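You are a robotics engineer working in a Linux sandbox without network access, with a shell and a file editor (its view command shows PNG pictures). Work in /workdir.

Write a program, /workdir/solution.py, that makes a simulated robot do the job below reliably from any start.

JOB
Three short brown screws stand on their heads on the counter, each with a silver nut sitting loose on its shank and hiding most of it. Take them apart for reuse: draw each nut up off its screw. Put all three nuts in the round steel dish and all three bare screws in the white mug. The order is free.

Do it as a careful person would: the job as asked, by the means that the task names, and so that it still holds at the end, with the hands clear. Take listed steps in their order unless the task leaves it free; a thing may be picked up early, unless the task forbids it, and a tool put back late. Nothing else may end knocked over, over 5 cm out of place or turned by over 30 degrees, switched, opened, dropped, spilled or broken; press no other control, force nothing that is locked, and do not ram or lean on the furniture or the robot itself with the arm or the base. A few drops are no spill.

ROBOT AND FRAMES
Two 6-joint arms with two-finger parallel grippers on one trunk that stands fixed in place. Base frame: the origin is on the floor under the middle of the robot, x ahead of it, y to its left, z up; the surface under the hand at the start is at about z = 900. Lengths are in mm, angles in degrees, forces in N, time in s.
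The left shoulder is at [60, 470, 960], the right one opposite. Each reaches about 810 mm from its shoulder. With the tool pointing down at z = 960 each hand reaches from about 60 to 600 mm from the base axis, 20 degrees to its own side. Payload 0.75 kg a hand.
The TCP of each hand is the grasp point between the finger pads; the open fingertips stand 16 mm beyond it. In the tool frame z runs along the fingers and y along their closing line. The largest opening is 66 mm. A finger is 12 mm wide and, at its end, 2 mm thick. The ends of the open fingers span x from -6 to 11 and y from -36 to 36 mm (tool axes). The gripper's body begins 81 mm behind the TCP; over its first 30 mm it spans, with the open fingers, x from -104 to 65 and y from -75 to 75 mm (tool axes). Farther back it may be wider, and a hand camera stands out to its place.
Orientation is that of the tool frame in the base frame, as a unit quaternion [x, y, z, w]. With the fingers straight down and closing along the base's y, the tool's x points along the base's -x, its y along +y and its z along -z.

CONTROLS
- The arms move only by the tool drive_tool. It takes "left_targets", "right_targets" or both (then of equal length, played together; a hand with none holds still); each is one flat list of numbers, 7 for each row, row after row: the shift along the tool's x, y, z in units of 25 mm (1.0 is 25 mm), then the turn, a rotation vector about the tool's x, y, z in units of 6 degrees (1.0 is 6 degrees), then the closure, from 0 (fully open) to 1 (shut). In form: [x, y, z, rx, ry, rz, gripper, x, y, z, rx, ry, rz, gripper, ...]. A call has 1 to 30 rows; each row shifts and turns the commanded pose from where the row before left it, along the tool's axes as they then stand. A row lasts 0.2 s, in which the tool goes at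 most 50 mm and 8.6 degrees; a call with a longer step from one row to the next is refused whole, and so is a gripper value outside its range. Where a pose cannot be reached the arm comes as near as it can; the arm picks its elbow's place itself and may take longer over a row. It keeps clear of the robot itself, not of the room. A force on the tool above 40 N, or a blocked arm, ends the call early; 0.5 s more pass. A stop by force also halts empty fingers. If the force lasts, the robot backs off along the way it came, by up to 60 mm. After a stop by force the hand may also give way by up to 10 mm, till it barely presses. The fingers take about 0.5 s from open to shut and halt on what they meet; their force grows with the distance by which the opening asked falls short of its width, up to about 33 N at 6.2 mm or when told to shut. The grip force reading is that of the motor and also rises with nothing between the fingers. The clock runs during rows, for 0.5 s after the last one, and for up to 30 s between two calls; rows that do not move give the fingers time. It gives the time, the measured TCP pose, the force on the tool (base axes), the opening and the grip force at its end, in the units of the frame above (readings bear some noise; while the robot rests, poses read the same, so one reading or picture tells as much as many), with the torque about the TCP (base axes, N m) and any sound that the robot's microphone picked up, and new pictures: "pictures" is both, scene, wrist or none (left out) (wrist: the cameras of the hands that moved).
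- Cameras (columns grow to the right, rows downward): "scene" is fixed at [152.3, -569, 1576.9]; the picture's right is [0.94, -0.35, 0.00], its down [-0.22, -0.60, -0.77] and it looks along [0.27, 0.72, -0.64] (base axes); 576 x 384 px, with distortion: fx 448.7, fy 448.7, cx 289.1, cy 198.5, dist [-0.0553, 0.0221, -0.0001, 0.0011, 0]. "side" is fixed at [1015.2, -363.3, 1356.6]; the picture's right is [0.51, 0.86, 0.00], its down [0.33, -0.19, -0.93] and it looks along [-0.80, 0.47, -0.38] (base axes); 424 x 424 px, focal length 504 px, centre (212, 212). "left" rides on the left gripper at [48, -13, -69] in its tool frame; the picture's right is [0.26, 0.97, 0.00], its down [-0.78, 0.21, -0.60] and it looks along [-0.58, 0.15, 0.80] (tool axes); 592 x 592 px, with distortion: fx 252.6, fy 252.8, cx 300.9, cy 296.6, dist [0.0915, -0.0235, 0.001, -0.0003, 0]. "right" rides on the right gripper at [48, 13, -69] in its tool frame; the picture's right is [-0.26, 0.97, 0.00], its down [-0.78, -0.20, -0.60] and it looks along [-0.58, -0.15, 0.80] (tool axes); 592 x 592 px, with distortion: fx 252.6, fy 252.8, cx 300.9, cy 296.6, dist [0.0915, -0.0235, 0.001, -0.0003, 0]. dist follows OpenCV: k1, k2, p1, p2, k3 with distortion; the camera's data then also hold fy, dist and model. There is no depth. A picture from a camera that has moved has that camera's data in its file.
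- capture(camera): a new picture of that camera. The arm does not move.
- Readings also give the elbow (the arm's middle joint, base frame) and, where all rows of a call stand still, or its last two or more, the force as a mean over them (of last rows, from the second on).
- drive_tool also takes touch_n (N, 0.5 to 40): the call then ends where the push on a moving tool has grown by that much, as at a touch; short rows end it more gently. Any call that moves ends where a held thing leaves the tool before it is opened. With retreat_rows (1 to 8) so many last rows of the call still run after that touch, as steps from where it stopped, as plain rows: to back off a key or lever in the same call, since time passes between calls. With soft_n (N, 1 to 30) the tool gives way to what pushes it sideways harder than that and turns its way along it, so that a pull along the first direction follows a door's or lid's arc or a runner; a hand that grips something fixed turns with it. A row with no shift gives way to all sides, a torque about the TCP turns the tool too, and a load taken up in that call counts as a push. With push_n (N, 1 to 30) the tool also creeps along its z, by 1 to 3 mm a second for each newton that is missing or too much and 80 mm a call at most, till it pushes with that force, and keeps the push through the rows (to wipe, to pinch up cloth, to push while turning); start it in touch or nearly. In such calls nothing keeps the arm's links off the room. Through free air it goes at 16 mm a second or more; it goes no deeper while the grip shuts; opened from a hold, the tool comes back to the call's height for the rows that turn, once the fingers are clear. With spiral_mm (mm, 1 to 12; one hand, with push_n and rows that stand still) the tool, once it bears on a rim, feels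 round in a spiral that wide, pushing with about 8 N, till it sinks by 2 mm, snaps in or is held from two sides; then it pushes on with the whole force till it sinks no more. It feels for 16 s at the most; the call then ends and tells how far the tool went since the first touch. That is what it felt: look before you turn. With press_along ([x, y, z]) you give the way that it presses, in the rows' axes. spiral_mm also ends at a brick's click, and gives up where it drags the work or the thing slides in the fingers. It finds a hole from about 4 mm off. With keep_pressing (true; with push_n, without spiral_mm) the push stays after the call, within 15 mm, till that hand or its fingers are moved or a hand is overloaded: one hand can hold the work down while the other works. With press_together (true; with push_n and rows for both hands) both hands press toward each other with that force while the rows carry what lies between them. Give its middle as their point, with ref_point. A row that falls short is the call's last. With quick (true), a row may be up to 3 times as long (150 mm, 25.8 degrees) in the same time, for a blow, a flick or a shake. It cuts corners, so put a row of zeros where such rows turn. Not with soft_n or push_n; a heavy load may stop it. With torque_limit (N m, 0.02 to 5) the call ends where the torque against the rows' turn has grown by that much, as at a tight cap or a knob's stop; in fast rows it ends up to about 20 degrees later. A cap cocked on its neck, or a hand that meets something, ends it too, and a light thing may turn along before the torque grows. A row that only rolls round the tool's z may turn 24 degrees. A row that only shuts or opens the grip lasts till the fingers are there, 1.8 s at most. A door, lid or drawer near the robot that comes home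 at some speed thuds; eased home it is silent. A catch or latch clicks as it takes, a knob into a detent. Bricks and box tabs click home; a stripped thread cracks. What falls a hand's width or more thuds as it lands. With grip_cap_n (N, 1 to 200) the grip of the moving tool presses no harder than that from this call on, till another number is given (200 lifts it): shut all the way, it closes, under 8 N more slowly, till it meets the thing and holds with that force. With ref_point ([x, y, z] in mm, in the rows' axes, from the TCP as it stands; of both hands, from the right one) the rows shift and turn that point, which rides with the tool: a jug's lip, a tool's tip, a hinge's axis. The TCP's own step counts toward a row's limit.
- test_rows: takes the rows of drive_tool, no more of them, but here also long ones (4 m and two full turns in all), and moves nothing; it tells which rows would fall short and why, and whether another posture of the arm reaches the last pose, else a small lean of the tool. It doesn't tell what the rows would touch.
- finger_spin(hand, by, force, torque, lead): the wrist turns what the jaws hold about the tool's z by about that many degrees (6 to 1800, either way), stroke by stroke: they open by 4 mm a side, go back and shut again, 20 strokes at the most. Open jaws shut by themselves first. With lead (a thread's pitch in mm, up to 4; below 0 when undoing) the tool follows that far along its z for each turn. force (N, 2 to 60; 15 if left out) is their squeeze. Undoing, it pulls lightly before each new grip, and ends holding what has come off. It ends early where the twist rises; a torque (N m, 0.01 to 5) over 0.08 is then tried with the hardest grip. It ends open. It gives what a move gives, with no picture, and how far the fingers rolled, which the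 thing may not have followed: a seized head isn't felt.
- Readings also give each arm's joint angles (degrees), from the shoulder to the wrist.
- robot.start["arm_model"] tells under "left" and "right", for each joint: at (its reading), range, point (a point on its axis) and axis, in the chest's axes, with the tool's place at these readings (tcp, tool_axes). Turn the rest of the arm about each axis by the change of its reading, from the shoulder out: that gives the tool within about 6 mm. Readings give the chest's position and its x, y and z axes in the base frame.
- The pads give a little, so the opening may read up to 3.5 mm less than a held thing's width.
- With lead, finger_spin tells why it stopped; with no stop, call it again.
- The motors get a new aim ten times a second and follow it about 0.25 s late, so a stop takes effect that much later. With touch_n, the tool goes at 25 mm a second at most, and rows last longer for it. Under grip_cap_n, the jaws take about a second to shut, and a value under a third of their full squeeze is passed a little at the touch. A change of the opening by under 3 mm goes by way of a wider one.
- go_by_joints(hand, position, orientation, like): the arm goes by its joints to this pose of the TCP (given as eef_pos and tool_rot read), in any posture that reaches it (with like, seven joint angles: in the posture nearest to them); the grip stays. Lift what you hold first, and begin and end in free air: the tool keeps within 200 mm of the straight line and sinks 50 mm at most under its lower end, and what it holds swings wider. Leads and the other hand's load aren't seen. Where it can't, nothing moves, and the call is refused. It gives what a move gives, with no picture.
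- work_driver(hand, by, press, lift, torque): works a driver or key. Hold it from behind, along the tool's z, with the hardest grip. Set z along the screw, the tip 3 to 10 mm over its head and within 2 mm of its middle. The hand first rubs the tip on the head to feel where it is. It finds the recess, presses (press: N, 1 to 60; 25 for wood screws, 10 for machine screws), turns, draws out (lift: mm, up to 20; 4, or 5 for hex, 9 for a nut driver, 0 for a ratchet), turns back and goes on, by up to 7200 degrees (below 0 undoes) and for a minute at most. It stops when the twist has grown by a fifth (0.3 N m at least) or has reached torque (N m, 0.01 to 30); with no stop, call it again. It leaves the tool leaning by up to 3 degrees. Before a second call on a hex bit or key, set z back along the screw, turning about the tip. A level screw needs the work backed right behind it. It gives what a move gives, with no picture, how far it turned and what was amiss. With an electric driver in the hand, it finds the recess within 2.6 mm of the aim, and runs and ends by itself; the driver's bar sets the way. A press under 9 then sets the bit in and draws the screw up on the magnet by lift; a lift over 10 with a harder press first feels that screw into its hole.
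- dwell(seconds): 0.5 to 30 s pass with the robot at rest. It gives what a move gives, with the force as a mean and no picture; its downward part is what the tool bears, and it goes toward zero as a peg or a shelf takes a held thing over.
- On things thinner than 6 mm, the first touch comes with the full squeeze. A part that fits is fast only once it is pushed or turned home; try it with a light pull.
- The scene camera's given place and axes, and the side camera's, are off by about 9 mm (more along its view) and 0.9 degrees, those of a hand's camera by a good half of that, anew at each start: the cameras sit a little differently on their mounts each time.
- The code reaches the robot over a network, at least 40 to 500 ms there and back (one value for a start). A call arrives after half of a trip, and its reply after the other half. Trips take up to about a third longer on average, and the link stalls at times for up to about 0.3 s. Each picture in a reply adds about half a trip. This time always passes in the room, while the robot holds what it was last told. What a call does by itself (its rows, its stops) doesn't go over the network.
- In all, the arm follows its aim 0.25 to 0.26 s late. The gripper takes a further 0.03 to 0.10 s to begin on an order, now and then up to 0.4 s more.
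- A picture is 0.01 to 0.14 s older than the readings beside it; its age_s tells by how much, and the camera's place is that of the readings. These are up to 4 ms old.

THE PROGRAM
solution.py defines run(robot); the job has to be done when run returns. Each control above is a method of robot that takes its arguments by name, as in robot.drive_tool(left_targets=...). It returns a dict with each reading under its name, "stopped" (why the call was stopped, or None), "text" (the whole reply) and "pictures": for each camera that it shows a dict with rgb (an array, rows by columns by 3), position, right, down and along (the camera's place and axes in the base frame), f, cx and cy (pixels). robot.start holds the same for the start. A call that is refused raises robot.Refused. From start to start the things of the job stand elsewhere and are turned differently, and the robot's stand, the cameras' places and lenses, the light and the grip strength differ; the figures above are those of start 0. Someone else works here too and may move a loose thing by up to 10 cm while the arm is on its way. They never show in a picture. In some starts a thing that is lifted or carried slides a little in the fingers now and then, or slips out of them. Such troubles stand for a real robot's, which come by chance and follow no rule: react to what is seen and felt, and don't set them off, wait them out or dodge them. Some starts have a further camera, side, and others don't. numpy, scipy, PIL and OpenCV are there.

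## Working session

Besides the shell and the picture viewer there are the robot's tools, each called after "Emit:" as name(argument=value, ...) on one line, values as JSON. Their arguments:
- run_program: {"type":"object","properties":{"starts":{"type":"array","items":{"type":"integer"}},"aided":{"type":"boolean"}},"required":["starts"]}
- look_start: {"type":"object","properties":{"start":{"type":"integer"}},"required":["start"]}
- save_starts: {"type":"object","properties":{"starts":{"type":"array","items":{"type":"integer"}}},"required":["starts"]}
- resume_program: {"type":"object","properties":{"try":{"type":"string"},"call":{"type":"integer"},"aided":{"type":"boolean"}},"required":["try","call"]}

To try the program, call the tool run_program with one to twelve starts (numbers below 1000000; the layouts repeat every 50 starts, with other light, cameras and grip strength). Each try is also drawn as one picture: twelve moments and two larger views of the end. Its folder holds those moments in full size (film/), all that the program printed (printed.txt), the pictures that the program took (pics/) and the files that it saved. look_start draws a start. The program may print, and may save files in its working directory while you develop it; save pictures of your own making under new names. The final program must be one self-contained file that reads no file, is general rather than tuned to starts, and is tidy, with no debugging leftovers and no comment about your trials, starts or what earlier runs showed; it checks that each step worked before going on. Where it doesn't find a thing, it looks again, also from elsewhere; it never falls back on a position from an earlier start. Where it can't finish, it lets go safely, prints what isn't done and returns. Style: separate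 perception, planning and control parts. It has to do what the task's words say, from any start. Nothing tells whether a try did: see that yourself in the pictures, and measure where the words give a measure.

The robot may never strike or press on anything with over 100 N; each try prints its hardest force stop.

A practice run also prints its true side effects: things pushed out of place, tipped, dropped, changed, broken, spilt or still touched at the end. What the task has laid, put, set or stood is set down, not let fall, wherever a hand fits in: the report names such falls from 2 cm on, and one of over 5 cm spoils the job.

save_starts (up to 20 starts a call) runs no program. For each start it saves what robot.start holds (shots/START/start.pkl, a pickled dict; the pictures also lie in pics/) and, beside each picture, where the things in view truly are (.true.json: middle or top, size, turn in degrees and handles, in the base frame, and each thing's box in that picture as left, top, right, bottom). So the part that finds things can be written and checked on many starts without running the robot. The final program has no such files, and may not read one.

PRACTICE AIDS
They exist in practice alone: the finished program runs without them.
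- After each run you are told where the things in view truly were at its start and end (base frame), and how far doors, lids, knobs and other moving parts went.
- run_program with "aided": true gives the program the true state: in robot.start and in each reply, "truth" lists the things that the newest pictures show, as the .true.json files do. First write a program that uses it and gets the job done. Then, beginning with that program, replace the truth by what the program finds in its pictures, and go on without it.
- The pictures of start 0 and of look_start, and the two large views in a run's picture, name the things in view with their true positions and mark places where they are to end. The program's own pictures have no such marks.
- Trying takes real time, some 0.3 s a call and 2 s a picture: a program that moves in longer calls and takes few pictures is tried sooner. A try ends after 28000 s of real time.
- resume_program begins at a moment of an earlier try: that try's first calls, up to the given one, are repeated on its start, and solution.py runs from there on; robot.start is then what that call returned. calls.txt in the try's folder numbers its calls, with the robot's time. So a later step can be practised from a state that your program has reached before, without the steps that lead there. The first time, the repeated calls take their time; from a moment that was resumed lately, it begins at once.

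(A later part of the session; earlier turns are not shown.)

```bash
cd /workdir && ls && wc -l src/* && cat runs/021_start30/printed.txt | head -50 && ls runs/021_start30 && tail -n 150 runs/021_start30/log.txt | cut -c1-220 | head -20
```

```text
__pycache__
armlib.py
ba.py
ba2.py
cov.py
dev.py
ed1.py
ed2.py
ed3.py
ed4.py
ed5.py
ed6.py
ed7.py
ends.py
exp1.py
exp2.py
exp3.py
exp4.py
exp5.py
exp6.py
exp7.py
exp8.py
exp9.py
fing.py
fing2.py
fits.py
geo.py
hand.pkl
kin.py
mk.sh
mont.py
mount.pkl
mugs.pkl
pics
pl.py
pre.sh
runs
shots
solution.py
src
src_bak1
src_bak17
start0
sub.py
summ.py
t1.py
t10.py
t11.py
t12.py
t13.py
t14.py
t15.py
t16.py
t17.py
t18.py
t19.py
t2.py
t20.py
t21.py
t22.py
t23.py
t24.py
t25.py
t26.py
t27.py
t28.py
t29.py
t3.py
t30.py
t31.py
t32.py
t33.py
t34.py
t35.py
t36.py
t37.py
t38.py
t39.py
t4.py
t40.py
t41.py
t42.py
t43.py
t44.py
t45.py
t46.py
t47.py
t5.py
t6.py
t7.py
t8.py
t9.py
v
   85 src/00_head.py
  123 src/10_geometry.py
  127 src/20_view.py
  161 src/25_parts.py
  163 src/30_find.py
  224 src/35_atlas.py
  260 src/40_plan.py
  147 src/50_arm.py
  339 src/60_job.py
   76 src/dev_log.py
 1705 total
Setback with a nut: it slipped out of the fingers.
All nuts are in the dish.
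All screws are in the mug.
calls.txt
cov.pkl
film
film.png
log.pkl
log.txt
pics
printed.txt
solution.py
> look_at . right . .
   move l t 637.0 [ 320.  380. 1145.] err [-1.9  3.5  1.6] F [0.9, -2.8, -7.9] op 65.9  
   move r t 640.7 [ 396.9 -188.1 1015. ] err [ -0.4  -2.4 -11.9] F [0.3, 0.4, 5.5] op 65.9  
   view 105 right
> look_at . right . .
   move r t 644.3 [ 390.3 -195.7 1015. ] err [-0.2  1.3  7.2] F [2.7, 2.0, -7.1] op 65.9  
   move r t 647.2 [ 495.5 -150.3 1020.6] err [ 1.1  0.9 -5.3] F [-24.4, -17.8, -11.8] op 65.9  
   view 106 right
  = add . S(mug [464.  -86.6 900.6] 0.75) T([462.5 -85.9 900.2] n20) -> T([462.5 -85.9 900.2] n20) cpu 0.0 [ 0.75  0.09 -0.18 -0.68  0.54 -0.37 -0.12 -0.11  0.41  0.8   1.32 -0.32]
> look_at . right . .
   move r t 650.6 [ 532.6 -148.4 1026.3] err [-0.4 -0.3 -2.4] F [28.6, 13.5, 8.6] op 65.9  
   view 107 right
  = add . S(mug [464.2 -88.4 901.7] 0.73) T([462.2 -86.5 900.2] n21) -> T([462.2 -86.5 900.2] n21) cpu 0.0 [ 0.79  0.12 -0.21 -0.65  0.5  -0.37 -0.08 -0.19  0.53  0.7   1.35 -0.23]
> look_at . right . .
   move r t 654.9 [ 409.9  -78.1 1020.6] err [-0.1  0.2  1.3] F [-18.0, -21.5, -11.3] op 65.9  
   view 108 right
  = add . S(mug [461.4 -86.2 900.6] 0.78) T([462.1 -86.5 900.2] n22) -> T([462.1 -86.5 900.2] n22) cpu 0.0 [ 0.8   0.12 -0.21 -0.65  0.5  -0.38 -0.08 -0.2   0.54  0.71  1.36 -0.23]
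> look_at . right . .
   move r t 659.0 [ 390.5 -163.5 1015. ] err [-0.9 -0.7  2.8] F [11.4, 12.1, 4.8] op 65.9  
   view 109 right
```

```bash
cd /workdir && cat src/60_job.py
```

```text
class Job:
    """Finds the parts and puts them away one at a time, with one arm at work and the other parked."""

    MOST_SURVEYS, MOST_SETBACKS, MOST_HALTS, MOST_TURNS = 5, 4, 3, 60
    RELAY_COST = 24

    def __init__(self, robot):
        self.arms = [Arm(robot, "left"), Arm(robot, "right")]
        self.scene = Scene(self.arms)
        self.surveys = 0

    def other(self, arm):
        return self.arms[1 - self.arms.index(arm)]

    def work(self):
        self.park_both()
        for arm in self.arms:
            self.calibrate(arm)
        halts = 0
        for _ in range(self.MOST_TURNS):
            try:
                if not self.take_turn():
                    return
            except Setback:
                halts += 1
                if halts == self.MOST_HALTS:
                    raise

    def take_turn(self):
        """Puts the next part away or looks for those that are missing; False if nothing is left to try."""
        scene = self.scene
        waiting = [part for part in scene.parts if part.setbacks < self.MOST_SETBACKS]
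        if waiting and len(scene.vessels) == len(VESSELS):
            self.put_away(min(reversed(waiting), key=lambda part: part.setbacks // 2))
            if scene.done:
                for vessel in VESSELS:
                    self.look_into(vessel)
        elif not scene.done and self.surveys < self.MOST_SURVEYS:
            self.survey()
        else:
            return False
        return True

    # Getting about and looking

    def park(self, arm):
        pose = parking_pose(arm.sign)
        if norm(arm.tip - pose.tip) > 40:
            arm.rise()
            arm.go(pose.tip, pose.rot)

    def park_both(self):
        for arm in sorted(self.arms, key=lambda arm: norm(arm.tip - parking_pose(arm.sign).tip)):
            self.park(arm)

    def travel(self, arm, pose):
        """Goes to a pose high over the counter, with the other arm out of the way."""
        self.park(self.other(arm))
        arm.rise()
        swing = norm(turn_of(arm.rot.T @ pose.rot))
        if swing > 100:
            arm.go(arm.tip, attitude(bearing(arm.tip - arm.chain.shoulder)))
        if swing > 4 or norm(arm.tip - pose.tip) > 8:
            for waypoint in plan_route(arm.chain, arm.tip, pose.tip, self.scene, arm.load) if arm.load else [pose.tip]:
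                arm.go(waypoint, pose.rot)

    def look_from(self, arm, pose):
        self.travel(arm, pose)
        return arm.look()

    def look_at(self, arm, place, distance, part=None):
        """A view of a place on the counter, past whatever stands round it."""
        arm.open_wide()
        view = self.look_from(arm, viewpoint(arm, place, distance, obstacles(self.scene, part)))
        self.scene.note_vessels(view)
        return view

    def looks_round_vessels(self):
        """Each hiding place with the arm that sees it best and the distance to look from, arm by arm."""
        rings = obstacles(self.scene)
        looks = [(min(self.arms, key=lambda arm: viewpoint(arm, place, 200, rings).cost), place, 200)
                 for place in hiding_places(self.scene)]
        return sorted(looks, key=lambda look: look[0].side)

    def calibrate(self, arm):
        """Finds how the hand's camera sits on its mount, from the fingers seen against the counter."""
        for pose in survey_poses(arm.sign, 0) + survey_poses(arm.sign, 1):
            mount = fit_mount(self.look_from(arm, pose), arm.opening, *arm.stated_mount)
            if mount:
                arm.mount = mount
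                return
        raise Setback(f"the {arm.side} camera doesn't show the fingers clearly")

    def survey(self):
        """Looks over the whole counter and into both vessels with each hand's camera."""
        scene, views = self.scene, []
        for part in list(scene.parts):
            scene.dismiss(part)
        for arm in reversed(self.arms):
            arm.open_wide()
            for pose in survey_poses(arm.sign, self.surveys):
                views.append(self.look_from(arm, pose))
                scene.note_vessels(views[-1])
            for track in list(scene.vessels.values()):
                views.append(self.look_from(arm, viewpoint(arm, track.place, 260)))
                scene.note_vessels(views[-1])
        if self.surveys in (1, 3) and len(scene.vessels) == len(VESSELS):
            views += [self.look_at(*look) for look in self.looks_round_vessels()]
        scene.note_survey(views)
        self.surveys += 1

    def find_vessel(self, arm, kind):
        """Looks for a vessel from high over its last place, then over the whole counter."""
        looks = [(arm, viewpoint(arm, self.scene.vessels[kind].place, 320))]
        looks += [(seeker, pose) for number in (0, 1) for seeker in (self.other(arm), arm)
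                  for pose in reversed(survey_poses(seeker.sign, number))]
        if not any(kind in self.scene.note_vessels(self.look_from(*look)) for look in looks):
            raise Setback(f"the {kind} isn't to be seen")

    def vessels_in_place(self, arm, wanted=None):
        """Looks whether the vessels by the hand still stand where they did, and finds one that has gone."""
        vessels, view = self.scene.vessels, arm.look()
        before = {kind: track.place for kind, track in vessels.items()}
        expected = {kind for kind, place in before.items()
                    if kind == wanted or apart(place, arm.tip) < 200 and rim_in_view(view, kind, place) > 0.7}
        gone = expected - self.scene.note_vessels(view)
        for kind in gone:
            self.find_vessel(arm, kind)
        return not gone and all(apart(vessels[kind].place, place) < 12 for kind, place in before.items())

    # One part, from the counter to where it goes

    def put_away(self, part):
        arm = self.choose_arm(part)
        try:
            if self.inspect(arm, part):
                self.pick(arm, part)
                self.deliver(arm)
        except Setback as setback:
            print(f"Setback with a {arm.load.kind if arm.load else part.kind}: {setback}.")
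            part.setbacks += 1
            self.recover(arm)

    def choose_arm(self, part):
        """The arm that takes the part with the least effort, counting that of passing it on."""
        rings, load = obstacles(self.scene, part), usual_load(HOLDS[part.kind].takes)

        def effort(arm):
            grasp = plan_grasp(arm.chain, part, rings)
            if not grasp:
                return 1000 + apart(part.place, arm.chain.shoulder)
            return grasp.cost + (0 if self.stores_well(arm, load) else 500 if part.relayed else self.RELAY_COST)

        return min(self.arms, key=effort)

    def stores_well(self, arm, load):
        """Whether an arm should store a load itself rather than pass it to the other."""
        own = plan_storing(arm.chain, load, self.scene)
        if not own or own.cost < (40 if load.vessel == "dish" else 20):
            return bool(own)
        others = plan_storing(self.other(arm).chain, load, self.scene)
        return not others or own.cost < others.cost + 8

    def grasp_for(self, arm, part):
        grasp = plan_grasp(arm.chain, part, obstacles(self.scene, part))
        if not grasp:
            raise Setback("there's no room to take it")
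        return grasp

    def inspect(self, arm, part):
        """Looks at a part to tell what it is and where; False unless it is where it was expected."""
        scene, expected = self.scene, part.place
        looks = [(arm, expected, 200), (arm, expected, 280)]
        looks += [look for look in self.looks_round_vessels() if apart(look[1], expected) < 130]
        for seeker, place, distance in looks:
            sighting = scene.find_part(self.look_at(seeker, place, distance, part), part, place)
            if sighting:
                scene.note_part(part, sighting)
                return apart(sighting.place, expected) < (25 if seeker is arm and sighting.share > 0.9 else 8)
        scene.dismiss(part)
        for vessel in VESSELS:
            if part.lost and max(map(scene.missing, VESSEL_FOR)) > 0:
                self.look_into(vessel)
        return False

    def look_into(self, vessel):
        """Takes stock of what is in a vessel and of what lies round it."""
        scene = self.scene
        place = scene.vessels[vessel].place
        arm = min(self.arms, key=lambda arm: apart(arm.chain.shoulder, place))
        arm.open_wide()
        view = self.look_from(arm, viewpoint(arm, place + 25 * heading(bearing(place - arm.chain.shoulder)), 220))
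        if vessel in scene.note_vessels(view):
            scene.note_contents(view, vessel)
            if scene.done:
                scene.note_strays(view)

    def sight(self, arm, part, span):
        sighting = fit_model(arm.look(), part.kind, part.place, span, part.track.ground)
        if sighting.score < SHAPES[part.kind].shaded_fit or sighting.share < 0.6:
            raise Setback("it isn't where it was")
        return sighting

    def pick(self, arm, part):
        """Closes in on a part step by step, grips it and lifts it straight up."""
        scene = self.scene
        for _ in range(3):
            grasp = self.grasp_for(arm, part)
            self.travel(arm, grasp.overhead)
            if self.vessels_in_place(arm):
                break
        arm.grip(grasp.opening)
        for distance in (65, 40, 18):
            arm.go(grasp.back(distance), grasp.rot, step=15.0)
            sighting = self.sight(arm, part, 7)
            part.track = scene.atlas.add(sighting, part.track)
            part.place, part.yaw = part.track.place, sighting.yaw
            grasp = refine_grasp(grasp, part)
        self.seize(arm, part, grasp)
        foot = part.place + HEAD_HEIGHT * UP * (part.kind == "stack")
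        kind = "nut" if part.kind == "stack" else part.kind
        arm.load = Load(kind, arm.opening, (foot - arm.tip) @ arm.rot * [1, 0, 1], arm.rot.T)
        scene.parts.remove(part)
        if part.kind == "stack":
            self.draw_nut(arm, part)
        else:
            arm.go(arm.pose.back(22), step=8.0)

    def seize(self, arm, part, grasp):
        """Steers the fingertips round the part by sight and shuts them; the opening tells if they hold it."""
        hold, trim = HOLDS[part.kind], 0.0
        for _ in range(3):
            offset = grasp_offset(hold, grasp.rot, grasp.opening) + trim * UP
            for leeway in (1.0, 1.0, 1.2, 1.4, 1.6, 2.0):
                arm.go(part.place + offset, grasp.rot, step=4.0)
                part.place = self.sight(arm, part, 3).place
                miss = arm.tip - part.place - offset
                if abs(miss[2]) < 1.3 * leeway and all(abs(miss @ grasp.rot)[:2] < leeway * np.array([1.8, 2.2])):
                    break
            arm.grip(0)
            if hold.widths[0] < arm.opening < hold.widths[1]:
                return
            trim += 1.5 if arm.opening > hold.widths[1] else -1.5
            arm.grip(grasp.opening)
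            arm.go(arm.pose.back(10), step=5.0)
            part.place = self.sight(arm, part, 6).place
        raise Setback("the fingers don't get hold of it")

    def draw_nut(self, arm, stack):
        """Draws the held nut straight up off its screw, and looks whether the screw has stayed."""
        self.scene.parts.append(Part("screw", above(stack.place, 0)))
        arm.go(arm.tip + 22 * UP, step=4.0)
        arm.go(arm.tip + 25 * UP, step=10.0)
        if not fit_model(arm.look(), "screw", stack.place, 10).good:
            raise Setback("its screw doesn't stand where it did")

    def deliver(self, arm):
        """Takes the load to its vessel, or to a place on the counter from which the other arm can."""
        load, scene = arm.load, self.scene
        for _ in range(6):
            relay = not self.stores_well(arm, load) and plan_relay(arm.chain, self.other(arm).chain, load, scene)
            pose = plan_storing((self.other(arm) if relay else arm).chain, load, scene)
            if not pose:
                raise Setback(f"there's no way to the {load.vessel}")
            if relay:
                self.travel(arm, relay.overhead)
                if self.vessels_in_place(arm):
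                    return self.set_down(arm, relay)
            else:
                self.travel(arm, pose.overhead if pose.tilt < 28 else viewpoint(arm, pose.anchor, 290))
                if self.vessels_in_place(arm, load.vessel) and self.store(arm, pose):
                    return None
        raise Setback(f"the {load.vessel} doesn't stay in sight")

    def store(self, arm, pose):
        """Lowers the load into its vessel by a last look over the rim and lets go; False if the vessel has gone."""
        load, scene, kind = arm.load, self.scene, arm.load.vessel

        def go_over_rim():
            arm.go(pose.back_to(SHAPES[kind].height + load.overhang(pose.rot) + 12), pose.rot, step=12.0)

        self.travel(arm, pose.overhead)
        go_over_rim()
        place = confirm_vessel(arm.look(), kind, scene.vessels[kind].place)
        if place is None:
            self.find_vessel(arm, kind)
            return False
        pose = Pose(pose.tip + place - pose.anchor, pose.rot)
        go_over_rim()
        arm.go(pose.back(12), pose.rot, step=10.0)
        arm.go(pose.tip, pose.rot, step=4.0)
        spot = arm.tip + arm.rot @ load.foot
        arm.release(load.release_opening + 3 * (kind == "dish"))
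        scene.stored[kind].append((spot - place) * [1, 1, 0])
        go_over_rim()
        if confirm_vessel(arm.look(), kind, place) is None:
            scene.stored[kind].pop()
            self.find_vessel(arm, kind)
            scene.note_loss(load, spot)
        return True

    def set_down(self, arm, pose):
        load = arm.load
        arm.go(pose.back(15), pose.rot, step=20.0)
        arm.go(pose.tip, pose.rot, step=4.0)
        arm.release(load.release_opening + 6)
        self.scene.parts.append(set_down_part(load, arm.pose))
        arm.go(pose.back(30), step=10.0)

    def recover(self, arm):
        """Leaves the hand empty and high: a held part is set down, a lost one is noted where it was lost."""
        pose = arm.holding and plan_relay(arm.chain, arm.chain, arm.load, self.scene)
        if pose:
            with suppress(Setback):
                self.travel(arm, pose.overhead)
                self.set_down(arm, pose)
        if arm.holding:
            arm.move(above(arm.tip, arm.load.overhang(arm.rot) + 2), arm.rot, 4.0)
            arm.grip(arm.load.release_opening)
        if arm.load:
            self.scene.note_loss(arm.load, arm.tip)
            arm.load = None
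        arm.rise()

    def report(self):
        for piece, vessel in VESSEL_FOR.items():
            count = len(self.scene.stored[vessel])
            print(f"All {piece}s are in the {vessel}." if count == SETS else
                  f"Not done: only {count} of {SETS} {piece}s are known to be in the {vessel}.")


def run(robot):
    job = Job(robot)
    for step in (job.work, job.park_both):
        try:
            step()
        except Setback as setback:
            print(f"Stopped: {setback}.")
    job.report()
```

```bash
cd /workdir && grep -n -i "slip\|recover\|note_loss" runs/021_start30/log.txt | cut -c1-200; n=$(grep -n -i "recover" runs/021_start30/log.txt | head -1 | cut -d: -f1); sed -n "$((n-40)),$((n+60))p" runs/021_start30/log.txt | cut -c1-170
```

```text
97:PRINT Setback with a nut: it slipped out of the fingers.
98:> recover . right
      fit 16 stack near [ 354. -200.  900.] -> [ 354.4 -198.6  898. ] score 0.73 share 1.00 yaw -2 [-0.11  0.23]
      fit 16 nut near [ 354. -200.  900.] -> [ 354.9 -197.9  898. ] score 0.79 share 1.00 yaw 0 [-0.15  0.25]
      fit 16 nut on edge near [ 354. -200.  900.] -> [ 353.7 -198.5  898. ] score 0.46 share 1.00 yaw 106 [-0.12  0.25]
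      fit 16 screw near [ 354. -200.  900.] -> [ 354.4 -198.4  902. ] score 0.49 share 1.00 yaw 0 [0.12 0.28]
      fit 16 lying screw near [ 354. -200.  900.] -> [ 354.9 -203.9  898. ] score 0.44 share 1.00 yaw 8 [-0.32 -0.01]
  = identify . . P(stack [ 353.  -199.9  900. ] sb0) . . -> S(stack [ 354.4 -198.6  898. ] 0.73) cpu 1.8
  = open_track . S(stack [ 354.4 -198.6  898. ] 0.73) . -> T([ 353.9 -198.9  899.8] n1) cpu 0.0
> pick . right P(stack [ 353.9 -198.9  899.8] sb0)
  = grasp_for . right P(stack [ 353.9 -198.9  899.8] sb0) -> Pose([ 353.9 -198.9  908. ] yaw 28 tilt 0 cost 2 op 32) cpu 0.0
   move r t 109.3 [ 353.9 -198.9 1015. ] err [ 0.8 -0.1 -3.2] F [11.1, 8.8, 1.8] op 65.9  
   view 17 right
  = vessels_in_place . right -> True cpu 1.2
   grip r t 112.3 (32,) 32.0 0.0 [ 354.7 -199.2 1012.1]  
   move r t 114.7 [ 353.9 -198.9  973. ] err [0.7 0.2 3.3] F [1.7, 2.6, 7.5] op 32.0  
   view 18 right
      fit 18 stack near [ 353.9 -198.9  899.8] -> [ 354.4 -198.3  897.9] score 0.68 share 1.00 yaw -1 [-0.12  0.22]
  = add . S(stack [ 354.4 -198.3  897.9] 0.68) T([ 353.8 -198.5  899.4] n2) -> T([ 353.8 -198.5  899.4] n2) cpu 0.0 [ 0.51 -0.08 -0.12 -0.44  0.7  -0.48 -0.03  0.05  0.13
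   move r t 117.8 [ 353.8 -198.5  947.6] err [-0.9  0.6 -0.8] F [3.3, 2.2, 6.4] op 32.0  
   view 19 right
      fit 19 stack near [ 353.8 -198.5  899.4] -> [ 353.  -198.5  900.8] score 0.68 share 1.00 yaw 1 [-0.36  0.2 ]
  = add . S(stack [ 353.  -198.5  900.8] 0.68) T([ 353.2 -198.5  899.8] n3) -> T([ 353.2 -198.5  899.8] n3) cpu 0.0 [ 0.52 -0.08 -0.12 -0.41  0.72 -0.47 -0.05  0.06  0.15
   move r t 120.9 [ 353.2 -198.5  926. ] err [ 0.1 -0.4  1.1] F [0.6, 1.8, 5.8] op 32.0  
   view 20 right
      fit 20 stack near [ 353.2 -198.5  899.8] -> [ 353.2 -198.5  899.4] score 0.67 share 1.00 yaw 0 [-0.53  0.18]
  = add . S(stack [ 353.2 -198.5  899.4] 0.67) T([ 353.1 -198.6  899.7] n4) -> T([ 353.1 -198.6  899.7] n4) cpu 0.0 [ 0.53 -0.08 -0.12 -0.39  0.72 -0.47 -0.06  0.05  0.14
> seize . right P(stack [ 353.1 -198.6  899.7] sb0) Pose([ 353.1 -198.6  907.9] yaw 30 tilt 0 cost 2 op 32)
   move r t 124.0 [ 353.1 -198.6  907.9] err [ 0.8 -0.2 -0.5] F [1.4, 2.6, 5.9] op 32.0  
   view 21 right
      fit 21 stack near [ 353.1 -198.6  899.7] -> [ 352.8 -198.7  900.7] score 0.68 share 1.00 yaw 0 [-0.38  0.17]
   move r t 126.2 [ 352.8 -198.7  908.9] err [-1.2 -0.7 -3.9] F [11.0, 10.5, -1.8] op 32.0  
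   view 22 right
      fit 22 stack near [ 352.8 -198.7  900.7] -> [ 352.6 -198.5  900.1] score 0.68 share 1.00 yaw -1 [-0.33  0.14]
   move r t 128.4 [ 352.6 -198.5  908.3] err [1.7 0.6 1.6] F [-1.6, -0.2, -9.0] op 32.0  
   view 23 right
      fit 23 stack near [ 352.6 -198.5  900.1] -> [ 352.5 -198.7  900.4] score 0.68 share 1.00 yaw 0 [-0.42  0.16]
   grip r t 130.4 (0,) 15.5 21.7 [ 355.1 -197.4  910.7]  
> draw_nut . right P(stack [ 352.5 -198.7  900.4] sb0)
   move r t 132.9 [ 355.1 -197.4  932.7] err [-0.8 -1.1 -2.1] F [-1.4, 0.2, -9.2] op 15.5  
   move r t 134.8 [ 354.3 -198.5  955.6] err [-0.1 -0.7 -0.1] F [-0.6, -0.8, -9.1] op 0.0  
PRINT Setback with a nut: it slipped out of the fingers.
> recover . right
   move r t 135.9 [ 354.4 -199.2 1015. ] err [ -0.3   0.5 -59.1] F [-1.9, -0.9, -1.9] op 0.0 stopped in row 1 (right hand): the held thing left the tool; the commanded po
   move r t 138.4 [ 354.4 -199.2 1015. ] err [-0.2 -1.2 -4.3] F [-1.0, -0.8, -8.8] op 0.0  
> put_away . P(nut [ 354.2 -199.2  900. ] sb0)
> inspect . right P(nut [ 354.2 -199.2  900. ] sb0)
> look_at . right . . P(nut [ 354.2 -199.2  900. ] sb0)
   grip r t 140.6 (66.0,) 65.9 0.0 [ 354.2 -200.4 1011.9]  
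   move r t 142.4 [ 371.1 -198.9 1020. ] err [-1.6  1.1  1.3] F [-14.6, -10.7, -9.0] op 65.9  
   view 24 right
      fit 24 nut near [ 354.2 -199.2  900. ] -> [ 354.2 -198.8  900.3] score 0.79 share 1.00 yaw 1 [-0.14  0.24]
      fit 24 nut on edge near [ 354.2 -199.2  900. ] -> [ 350.4 -203.   898. ] score 0.45 share 1.00 yaw 141 [-0.55  0.01]
  = was_there . S(nut [ 354.2 -198.8  900.3] 0.79) -> True cpu 0.0
  = identify . . P(nut [ 354.2 -199.2  900. ] sb0) . . -> None cpu 0.9
> look_at . right . . P(nut [ 354.2 -199.2  900. ] sb0)
   move r t 147.9 [ 363.  -206.4 1099.2] err [ 1.5 -0.7  0.2] F [-14.0, -12.9, -13.6] op 65.9  
   view 25 right
  = add . S(mug [459.8 -87.3 902.5] 0.72) T([461.3 -84.2 901.3] n8) -> T([461.3 -84.2 901.3] n8) cpu 0.0 [ 0.55 -0.08 -0.11 -0.38  0.73 -0.48 -0.06  0.07  0.11  0.95  1.3
      fit 25 nut near [ 354.2 -199.2  900. ] -> [ 354.2 -198.2  898. ] score 0.77 share 1.00 yaw 0 [-0.12  0.24]
      fit 25 nut on edge near [ 354.2 -199.2  900. ] -> [ 350.2 -203.9  900.6] score 0.46 share 1.00 yaw 148 [-0.39 -0.  ]
  = was_there . S(nut [ 354.2 -198.2  898. ] 0.77) -> True cpu 0.0
  = identify . . P(nut [ 354.2 -199.2  900. ] sb0) . . -> None cpu 0.5
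> look_at . right . . P(nut [ 354.2 -199.2  900. ] sb0)
   move r t 153.8 [ 396.3 -186.8 1015. ] err [-0.9  2.4 -0.3] F [11.3, 10.8, 3.6] op 65.9  
   view 26 right
      fit 26 nut near [ 434.  -138.4  900. ] -> [ 449.5 -131.   898.9] score 0.17 share 0.33 yaw 21 [-0.33 -0.1 ]
      fit 26 nut on edge near [ 434.  -138.4  900. ] -> [ 447.5 -135.4  902. ] score 0.22 share 0.45 yaw 146 [-0.29 -0.11]
  = identify . . P(nut [ 354.2 -199.2  900. ] sb0) . . -> None cpu 1.2
> look_at . right . . P(nut [ 354.2 -199.2  900. ] sb0)
   move r t 159.3 [ 389.9 -162.1 1015. ] err [-0.4 -2.1 -2. ] F [-10.9, -10.6, -6.0] op 65.9  
   view 27 right
      fit 27 nut near [ 414.2 -122.4  900. ] -> [ 431.2 -104.6  898.2] score 0.00 share 0.00 yaw 74 [0.17 0.1 ]
      fit 27 nut on edge near [ 414.2 -122.4  900. ] -> [ 428.2 -106.1  898.1] score 0.00 share 0.00 yaw 104 [0.14 0.1 ]
  = identify . . P(nut [ 354.2 -199.2  900. ] sb0) . . -> None cpu 1.2
> look_into . mug
   move r t 165.4 [ 466.2  -95.1 1038.3] err [0.1 1.1 0.6] F [-20.5, -18.2, -12.3] op 65.9  
   view 28 right
  = add . S(mug [462.7 -84.3 900.7] 0.75) T([462.  -84.3 901.2] n9) -> T([462.  -84.3 901.2] n9) cpu 0.0 [ 0.52 -0.06 -0.13 -0.39  0.69 -0.48 -0.02  0.05  0.13  0.86  1.3
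      fit 28 nut near [439.  -65.3 905.2] -> [438.2 -59.5 903.4] score 0.28 share 1.00 yaw 8 [-0.55  0.  ]
      fit 28 nut on edge near [439.  -65.3 905.2] -> [431.  -54.1 903.4] score 0.48 share 1.00 yaw 173 [0.28 0.14]
      fit 28 screw near [439.  -65.3 905.2] -> [440.3 -57.5 905.4] score 0.26 share 1.00 yaw 0 [-0.47 -0.01]
      fit 28 lying screw near [439.  -65.3 905.2] -> [437.7 -60.5 903.3] score 0.32 share 1.00 yaw 319 [-0.51  0.  ]
      fit 28 nut near [490.  -74.3 905.2] -> [492.3 -71.6 903.4] score 0.15 share 1.00 yaw 52 [-0.32  0.01]
      fit 28 nut on edge near [490.  -74.3 905.2] -> [480.7 -69.8 906.9] score 0.21 share 1.00 yaw 90 [-0.16  0.01]
      fit 28 screw near [490.  -74.3 905.2] -> [486.6 -66.3 904.9] score 0.14 share 1.00 yaw 0 [-0.3  0. ]
      fit 28 lying screw near [490.  -74.3 905.2] -> [482.6 -66.7 903.3] score 0.20 share 1.00 yaw 349 [-0.25  0.01]
      fit 28 nut near [457.  -56.3 905.2] -> [448.4 -60.8 906.9] score 0.18 share 1.00 yaw 50 [-0.51 -0.03]
      fit 28 nut on edge near [457.  -56.3 905.2] -> [448.6 -49.3 907. ] score 0.28 share 1.00 yaw 109 [-0.35 -0.05]
      fit 28 screw near [457.  -56.3 905.2] -> [448.2 -60.6 906.9] score 0.23 share 1.00 yaw 0 [-0.49 -0.03]
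      fit 28 lying screw near [457.  -56.3 905.2] -> [455.3 -51.7 903.8] score 0.29 share 1.00 yaw 281 [-0.59 -0.02]
      fit 28 nut near [472.  -56.3 905.2] -> [479.8 -62.  906.9] score 0.15 share 1.00 yaw 30 [-0.25 -0.  ]
      fit 28 nut on edge near [472.  -56.3 905.2] -> [468.  -46.7 904.6] score 0.24 share 1.00 yaw 78 [-0.39 -0.02]
      fit 28 screw near [472.  -56.3 905.2] -> [481.2 -60.9 903.4] score 0.18 share 1.00 yaw 0 [-0.27  0.  ]
      fit 28 lying screw near [472.  -56.3 905.2] -> [479.1 -63.2 903.4] score 0.22 share 1.00 yaw 346 [-0.23 -0.  ]
      fit 28 nut near [463.  -77.3 905.2] -> [458.2 -74.8 903.3] score 0.15 share 1.00 yaw 31 [-0.21 -0.03]
      fit 28 nut on edge near [463.  -77.3 905.2] -> [465.9 -75.  907.1] score 0.21 share 1.00 yaw 122 [-0.27 -0.03]
      fit 28 screw near [463.  -77.3 905.2] -> [461.7 -69.8 903.4] score 0.12 share 1.00 yaw 0 [-0.22 -0.04]
      fit 28 lying screw near [463.  -77.3 905.2] -> [460.4 -72.9 907.1] score 0.15 share 1.00 yaw 5 [-0.34 -0.04]
      fit 28 nut near [451.  -71.3 905.2] -> [442.2 -61.6 903.5] score 0.18 share 1.00 yaw 37 [-0.69  0.  ]
      fit 28 nut on edge near [451.  -71.3 905.2] -> [443.  -64.1 903.3] score 0.27 share 1.00 yaw 67 [-0.53 -0.  ]
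      fit 28 screw near [451.  -71.3 905.2] -> [447.2 -60.3 903.4] score 0.21 share 1.00 yaw 0 [-0.38 -0.03]
      fit 28 lying screw near [451.  -71.3 905.2] -> [441.3 -63.7 903.3] score 0.24 share 1.00 yaw 69 [-0.6 -0. ]
```

```bash
cd /workdir && cat src/00_head.py src/50_arm.py
```

```text
"""Draws three nuts off their screws; the nuts go into the dish, the screws into the mug.

Lengths are in mm and angles in degrees, in the robot's base frame unless said otherwise.
"""
from contextlib import suppress
from copy import copy
from dataclasses import dataclass, field, replace
from functools import cache, cached_property, lru_cache, reduce

import cv2
import numpy as np
from numpy.linalg import norm
from scipy.optimize import least_squares
from scipy.spatial.transform import Rotation

UP = np.array([0.0, 0.0, 1.0])
COUNTER = 900.0
ZONE_X, ZONE_Y, CELL = (150, 740), (-480, 480), 2.0  # the part of the room that is mapped from above
WORKING_RANGE = 680.0  # from the base axis; what lies beyond is less likely to belong to the job
SHADOW_DEPTH = 0.5  # the logarithm of how much darker the counter is in the shade
GOOD_FIT, SURE_FIT = 0.48, 0.55  # scores of a model's edges against a picture

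PINCH = np.array([3.5, 0.0, 17.5])  # the middle of the fingertips, in the tool frame
FULL_OPENING = 66.0
FINGER_LENGTH = 97.0
STRETCH_MARGIN, EASY_SLACK = 12.0, 12.0
TRAVEL_HEIGHT = 115.0

NUT_WIDTH, NUT_HEIGHT, HOLE_RADIUS = 16.2, 8.0, 3.8
HEAD_RADIUS, HEAD_HEIGHT, BRIM_HEIGHT = 10.1, 6.0, 4.5
SHANK_WIDTH, SCREW_LENGTH, LYING_SLANT = 5.0, 22.0, 27.0
SCREW_PIECES = ((5.6, 0.3, 4.3), (HEAD_RADIUS, 4.3, 4.7), (SHANK_WIDTH / 2, 5.0, 21.0))  # radius, from and to height
MUG_RADIUS, MUG_BAND, MUG_BORE, MUG_HEIGHT, MUG_FLOOR = 43.0, 39.8, 38.0, 80.0, 4.0
HANDLE_WIDTH, HANDLE_DIRECTIONS = 13.0, np.arange(0, 360, 1.5)
DISH_RADIUS, DISH_BORE, DISH_HEIGHT, DISH_FLOOR = 74.0, 62.3, 42.0, 14.0
VESSELS = ("mug", "dish")
FLOORS = {"mug": (MUG_BORE, MUG_FLOOR), "dish": (DISH_BORE, DISH_FLOOR)}
VESSEL_FOR = {"nut": "dish", "screw": "mug"}
SETS = 3


@dataclass(frozen=True)
class Shape:
    """How a thing shows in a picture."""
    width: float  # of its main outline
    height: float  # of that outline over its foot
    period: float  # the turn after which it looks the same; 0 if it is round
    shaded_fit: float = GOOD_FIT  # the least score that it reaches in the shade of the hand


SHAPES = {
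    "stack": Shape(NUT_WIDTH, 12.0, 60),
    "nut": Shape(NUT_WIDTH, NUT_HEIGHT, 60, 0.38),
    "nut on edge": Shape(NUT_WIDTH, NUT_WIDTH / 2, 180, 0.38),
    "screw": Shape(2 * HEAD_RADIUS, BRIM_HEIGHT, 0),
    "lying screw": Shape(2 * HEAD_RADIUS, 8.0, 360, 0.42),
    "mug": Shape(2 * MUG_RADIUS, MUG_HEIGHT - 1.5, 0),
    "dish": Shape(2 * DISH_RADIUS, DISH_HEIGHT - 1.0, 0),
}


@dataclass(frozen=True)
class Hold:
    """How a part is taken."""
    takes: str
    height: float  # of the fingertips over the part's foot
    openings: tuple  # on the way down: the usual one, and one for where room is short
    widths: tuple  # the least and most that the opening reads with the part held
    yaw: float = 0.0  # of the hand from the part's own
    yaw_step: float = 15.0
    rolls: tuple = (0,)
    skews: tuple = (0,)  # turns away from the proper yaw that will do where room is short


HOLDS = {
    "stack": Hold("nut", 8.2, (32, 24), (13.5, 18.3), 30, 60),
    "nut": Hold("nut", 2.0, (32, 24), (13.5, 18.5), 30, 60, (0, -8, 8), (0, -20, 20)),
    "nut on edge": Hold("nut", 6.0, (28, 20), (6.0, 9.0), 90, 180, (0, -10, 10, -20, 20)),
    "screw": Hold("screw", 11.0, (26, 18), (2.8, 6.0), rolls=(0, -10, 10, -20, 20)),
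    "lying screw": Hold("screw", 4.0, (36, 29), (9.0, 24.0), 0, 180, (0, -10, 10, -20, 20),
                        (0, -20, 20, -40, 40, -65, 65, 90)),
}
SINGLE_KINDS = [kind for kind in HOLDS if kind != "stack"]


# ----------------------------------------------------------------- control

class Setback(Exception):
    """A step didn't work out."""


class Arm:
    """One arm with its gripper and camera.

    A joint sticks until its command leads it by a dead band, so every move adds that lead on the
    side to which the joint is to turn. `offsets` are the estimated errors of the joint readings.
    """

    def __init__(self, robot, side):
        self.robot, self.side = robot, side
        self.chain = Chain(robot.start, side)
        self.sign = np.sign(self.chain.shoulder[1])
        self.offsets = np.zeros(6)
        self.band = np.array([0.15, 0.8, 0.4, 0.15, 0.15, 0.12])
        self.lead = np.zeros(6)
        self.closure = 0.0
        self.load = None
        self.take_reading(robot.start)
        view = View(robot.start["pictures"][side])
        self.stated_mount = (view.origin - self.tip) @ self.rot, self.rot.T @ view.axes
        self.mount = self.stated_mount

    def take_reading(self, reply):
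        rot = Rotation.from_quat(reply[self.side + "_tool_rot"]).as_matrix()
        tip = np.array(reply[self.side + "_eef_pos"]) + rot @ PINCH
        self.joints = self.chain.solve(tip, rot, np.array(reply[self.side + "_joint angles"])[self.chain.live])
        self.opening = reply[self.side + "_opening"]
        self.reply = reply

    @property
    def pose(self):
        return Pose(*self.chain.pose(self.joints + self.offsets))

    @property
    def tip(self):
        return self.pose.tip

    @property
    def rot(self):
        return self.pose.rot

    @property
    def holding(self):
        return self.load is not None and self.opening > 2

    def look(self):
        view = View(self.robot.capture(camera=self.side)["pictures"][self.side])
        read_tip = self.chain.pose(self.joints)[0]
        view.joints = self.chain.solve(read_tip, view.axes @ self.stated_mount[1].T, self.joints)
        view.arm, view.opening = self, self.opening
        self.place_view(view)
        tip, rot = self.chain.pose(view.joints + self.offsets)
        for outline in [*finger_outline(self.opening)] + ([self.load.outline] if self.load else []):
            view = view.without(tip + outline @ rot.T)
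        return view

    def place_view(self, view):
        tip, rot = self.chain.pose(view.joints + self.offsets)
        view.origin, view.axes = tip + rot @ self.mount[0], rot @ self.mount[1]
        view.offsets = self.offsets.copy()

    def drive(self, commands):
        """Plays a list of joint commands, one to a row."""
        poses = [self.chain.pose(command) for command in [self.joints + self.lead] + commands + commands[-1:]]
        rows = [np.r_[((b - a) @ ra - ra.T @ rb @ PINCH + PINCH) / 25, turn_of(ra.T @ rb) / 6, self.closure]
                for (a, ra), (b, rb) in zip(poses, poses[1:])]
        try:
            self.take_reading(self.robot.drive_tool(**{self.side + "_targets": np.ravel(rows).tolist()}))
        except self.robot.Refused as refusal:
            raise Setback(f"a move was refused ({refusal})") from refusal
        if self.reply["stopped"]:
            self.lead = np.zeros(6)
        return not self.reply["stopped"]

    def grip(self, opening):
        """Works the fingers, with the leads taken off so that the joints don't creep meanwhile."""
        self.closure = 1 - opening / FULL_OPENING
        self.drive([self.joints])
        self.lead = np.zeros(6)

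    def release(self, opening):
        self.load = None
        self.grip(opening)

    def move(self, tip, rot, step):
        """Goes along a straight line, `step` mm to a row; False if the move was stopped."""
        tip0, rot0 = self.tip, self.rot
        swing = turn_of(rot0.T @ rot)
        length = norm(tip - tip0)
        count = int(max(1, np.ceil(length / step), np.ceil(norm(swing) / 6)))
        if count > 24:
            return self.move((tip + tip0) / 2, rot0 @ turn(swing / 2), step) and self.move(tip, rot, step)
        shares = np.arange(1, count + 1) / count
        if length / count > 10:
            shares = np.r_[0.3 / count, shares[:-1], 1 - 0.35 / count, 1 - 0.1 / count, 1]
        joints, lead, commands = self.joints, self.lead, []
        for share in shares:
            waypoint = tip0 + share * (tip - tip0), rot0 @ turn(share * swing)
            goal = self.chain.solve(*waypoint, joints + self.offsets) - self.offsets
            turning = abs(goal - joints) > 0.04
            lead = np.where(turning, self.band * np.sign(goal - joints), lead)
            if not commands:
                commands.append(joints + lead)
            joints = np.where(turning, goal, joints)
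            commands.append(joints + lead)
        before, lead_before = self.joints, self.lead
        if not self.drive(commands):
            return False
        short = (joints - self.joints) * np.sign(lead)
        if length < 60 and norm(swing) < 10:
            self.band = np.clip(self.band + 0.2 * short * (lead * lead_before < 0), 0.05, 1.6)
        moved = abs(self.joints - before) > 0.12
        stuck_lead = np.clip(commands[-1] - self.joints, -self.band, self.band)
        self.lead = np.where(moved, self.band * np.sign(lead), stuck_lead)
        return True

    def go(self, tip, rot=None, step=30.0):
        """Moves, leaning the hand if the reach asks for it; a blocked way or a lost load is a setback."""
        slack = EASY_SLACK if tip[2] > COUNTER + TRAVEL_HEIGHT - 1 else 0
        rot = self.chain.lean(tip, self.rot if rot is None else rot, slack)
        if self.chain.slack(tip, rot) < 0:
            raise Setback("a place is out of reach")
        for pace in (step, min(step, 10.0), min(step, 5.0)):
            arrived = self.move(tip, rot, pace)
            if self.load and not self.holding:
                raise Setback("it slipped out of the fingers")
            if arrived:
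                return
        raise Setback("the arm was stopped on its way")

    def rise(self):
        """Draws the hand back along its fingers up to the height at which it travels."""
        if self.tip[2] < COUNTER + TRAVEL_HEIGHT - 10:
            self.go(self.pose.overhead.tip, step=20.0)

    def open_wide(self):
        """Opens the fingers out of the camera's way, once they are clear of everything."""
        self.rise()
        if self.closure:
            self.grip(FULL_OPENING)
```

```bash
cd /workdir && grep -n "^> \|PRINT\|identify" runs/021_start30/log.txt | cut -c1-170 | sed -n 1,120p; ls runs/021_start30/pics | sed -n 20,40p
```

```text
8:> survey .
50:> put_away . P(stack [ 353.  -199.9  900. ] sb0)
53:> inspect . right P(stack [ 353.  -199.9  900. ] sb0)
54:> look_at . right . . P(stack [ 353.  -199.9  900. ] sb0)
63:  = identify . . P(stack [ 353.  -199.9  900. ] sb0) . . -> S(stack [ 354.4 -198.6  898. ] 0.73) cpu 1.8
65:> pick . right P(stack [ 353.9 -198.9  899.8] sb0)
83:> seize . right P(stack [ 353.1 -198.6  899.7] sb0) Pose([ 353.1 -198.6  907.9] yaw 30 tilt 0 cost 2 op 32)
94:> draw_nut . right P(stack [ 352.5 -198.7  900.4] sb0)
97:PRINT Setback with a nut: it slipped out of the fingers.
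98:> recover . right
101:> put_away . P(nut [ 354.2 -199.2  900. ] sb0)
102:> inspect . right P(nut [ 354.2 -199.2  900. ] sb0)
103:> look_at . right . . P(nut [ 354.2 -199.2  900. ] sb0)
110:  = identify . . P(nut [ 354.2 -199.2  900. ] sb0) . . -> None cpu 0.9
111:> look_at . right . . P(nut [ 354.2 -199.2  900. ] sb0)
118:  = identify . . P(nut [ 354.2 -199.2  900. ] sb0) . . -> None cpu 0.5
119:> look_at . right . . P(nut [ 354.2 -199.2  900. ] sb0)
124:  = identify . . P(nut [ 354.2 -199.2  900. ] sb0) . . -> None cpu 1.2
125:> look_at . right . . P(nut [ 354.2 -199.2  900. ] sb0)
130:  = identify . . P(nut [ 354.2 -199.2  900. ] sb0) . . -> None cpu 1.2
131:> look_into . mug
159:> look_into . dish
188:> put_away . P(screw [ 352.5 -198.7  900. ] sb0)
192:> inspect . right P(screw [ 352.5 -198.7  900. ] sb0)
193:> look_at . right . . P(screw [ 352.5 -198.7  900. ] sb0)
202:  = identify . . P(screw [ 352.5 -198.7  900. ] sb0) . . -> S(nut [ 354.9 -199.3  900.8] 0.78) cpu 1.4
204:> pick . right P(nut [ 355.  -199.2  900.1] sb0)
222:> seize . right P(nut [ 354.7 -199.   902.9] sb0) Pose([ 354.7 -199.   904.9] yaw 32 tilt 0 cost 2 op 32)
228:> deliver . right
236:> store . right Pose([362.6  75.9 918.2] yaw 61 tilt 20 cost 20 op None)
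247:> put_away . P(stack [ 482.8 -208.5  900. ] sb0)
249:> inspect . right P(stack [ 482.8 -208.5  900. ] sb0)
250:> look_at . right . . P(stack [ 482.8 -208.5  900. ] sb0)
260:  = identify . . P(stack [ 482.8 -208.5  900. ] sb0) . . -> S(stack [ 484.  -209.   897.7] 0.70) cpu 1.2
262:> pick . right P(stack [ 483.7 -209.2  899.7] sb0)
280:> seize . right P(stack [ 483.5 -208.9  899.1] sb0) Pose([ 483.5 -208.9  907.3] yaw 29 tilt 0 cost 0 op 32)
285:> draw_nut . right P(stack [ 483.4 -209.2  898.8] sb0)
290:> deliver . right
299:> store . right Pose([397.4 106.9 919.8] yaw 61 tilt 30 cost 30 op None)
311:> put_away . P(screw [ 483.4 -209.2  900. ] sb0)
313:> inspect . right P(screw [ 483.4 -209.2  900. ] sb0)
314:> look_at . right . . P(screw [ 483.4 -209.2  900. ] sb0)
321:  = identify . . P(screw [ 483.4 -209.2  900. ] sb0) . . -> S(screw [ 483.8 -209.2  898. ] 0.71) cpu 0.6
323:> pick . right P(screw [ 483.6 -209.3  899.7] sb0)
341:> seize . right P(screw [ 482.9 -209.5  899.6] sb0) Pose([ 482.9 -209.5  910.6] yaw 32 tilt 0 cost 0 op 26)
350:> deliver . right
358:> store . right Pose([468.5 -79.5 933.5] yaw 44 tilt 10 cost 10 op None)
369:> put_away . P(stack [443.7 208.2 900. ] sb0)
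371:> inspect . left P(stack [443.7 208.2 900. ] sb0)
372:> look_at . left . . P(stack [443.7 208.2 900. ] sb0)
381:  = identify . . P(stack [443.7 208.2 900. ] sb0) . . -> S(stack [445.5 208.4 898. ] 0.70) cpu 1.5
383:> pick . left P(stack [445.2 208.6 899.8] sb0)
401:> seize . left P(stack [446.1 208.8 900.4] sb0) Pose([446.1 208.8 908.6] yaw -30 tilt 0 cost 0 op 32)
412:> draw_nut . left P(stack [445.7 209.4 900.7] sb0)
417:> deliver . left
425:> store . left Pose([356.8 117.8 917.4] yaw -50 tilt 0 cost 0 op None)
436:> put_away . P(screw [445.7 209.4 900. ] sb0)
439:> inspect . left P(screw [445.7 209.4 900. ] sb0)
440:> look_at . left . . P(screw [445.7 209.4 900. ] sb0)
447:  = identify . . P(screw [445.7 209.4 900. ] sb0) . . -> S(screw [446.4 208.2 898.5] 0.74) cpu 0.7
449:> pick . left P(screw [446.2 208.3 899.8] sb0)
467:> seize . left P(screw [445.5 208.9 900.8] sb0) Pose([445.5 208.9 911.8] yaw -34 tilt 0 cost 0 op 26)
473:> deliver . left
483:> set_down . left Pose([360.  -36.  915.2] yaw -59 tilt 15 cost 8 op None)
488:> put_away . P(screw [362.  -39.2 900. ] sb0)
492:> inspect . right P(screw [362.  -39.2 900. ] sb0)
493:> look_at . right . . P(screw [362.  -39.2 900. ] sb0)
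503:  = identify . . P(screw [362.  -39.2 900. ] sb0) . . -> S(screw [360.3 -39.5 898.1] 0.76) cpu 0.6
505:> pick . right P(screw [360.1 -39.8 899.7] sb0)
525:> seize . right P(screw [360.4 -39.5 899.8] sb0) Pose([360.4 -39.5 910.8] yaw 55 tilt 0 cost 0 op 26)
531:> deliver . right
539:> store . right Pose([481.8 -81.1 935.1] yaw 14 tilt 20 cost 15 op None)
550:> survey .
589:> look_at . left . .
592:> look_at . left . .
595:> look_at . left . .
598:> look_at . left . .
601:> look_at . left . .
605:> look_at . left . .
609:> look_at . right . .
613:> look_at . right . .
618:> look_at . right . .
622:> look_at . right . .
626:> look_at . right . .
629:> look_at . right . .
633:> look_at . right . .
639:> put_away . P(screw [ 352.3 -199.   900. ] sb0)
643:> inspect . right P(screw [ 352.3 -199.   900. ] sb0)
644:> look_at . right . . P(screw [ 352.3 -199.   900. ] sb0)
651:  = identify . . P(screw [ 352.3 -199.   900. ] sb0) . . -> S(screw [ 352.9 -200.7  898. ] 0.71) cpu 0.6
653:> pick . right P(screw [ 352.7 -200.8  899.7] sb0)
671:> seize . right P(screw [ 352.3 -200.9  899.6] sb0) Pose([ 352.3 -200.9  910.6] yaw 43 tilt 0 cost 0 op 26)
677:> deliver . right
685:> store . right Pose([467.7 -67.6 935.1] yaw 74 tilt 20 cost 20 op None)
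696:> look_into . mug
726:> look_into . dish
756:PRINT All nuts are in the dish.
757:PRINT All screws are in the mug.
018_right.png
021_right.json
021_right.png
023_right.json
023_right.png
026_right.json
026_right.png
030_left.json
030_left.png
033_left.json
033_left.png
035_left.json
035_left.png
038_left.json
038_left.png
041_left.json
041_left.png
043_left.json
043_left.png
046_left.json
046_left.png
```

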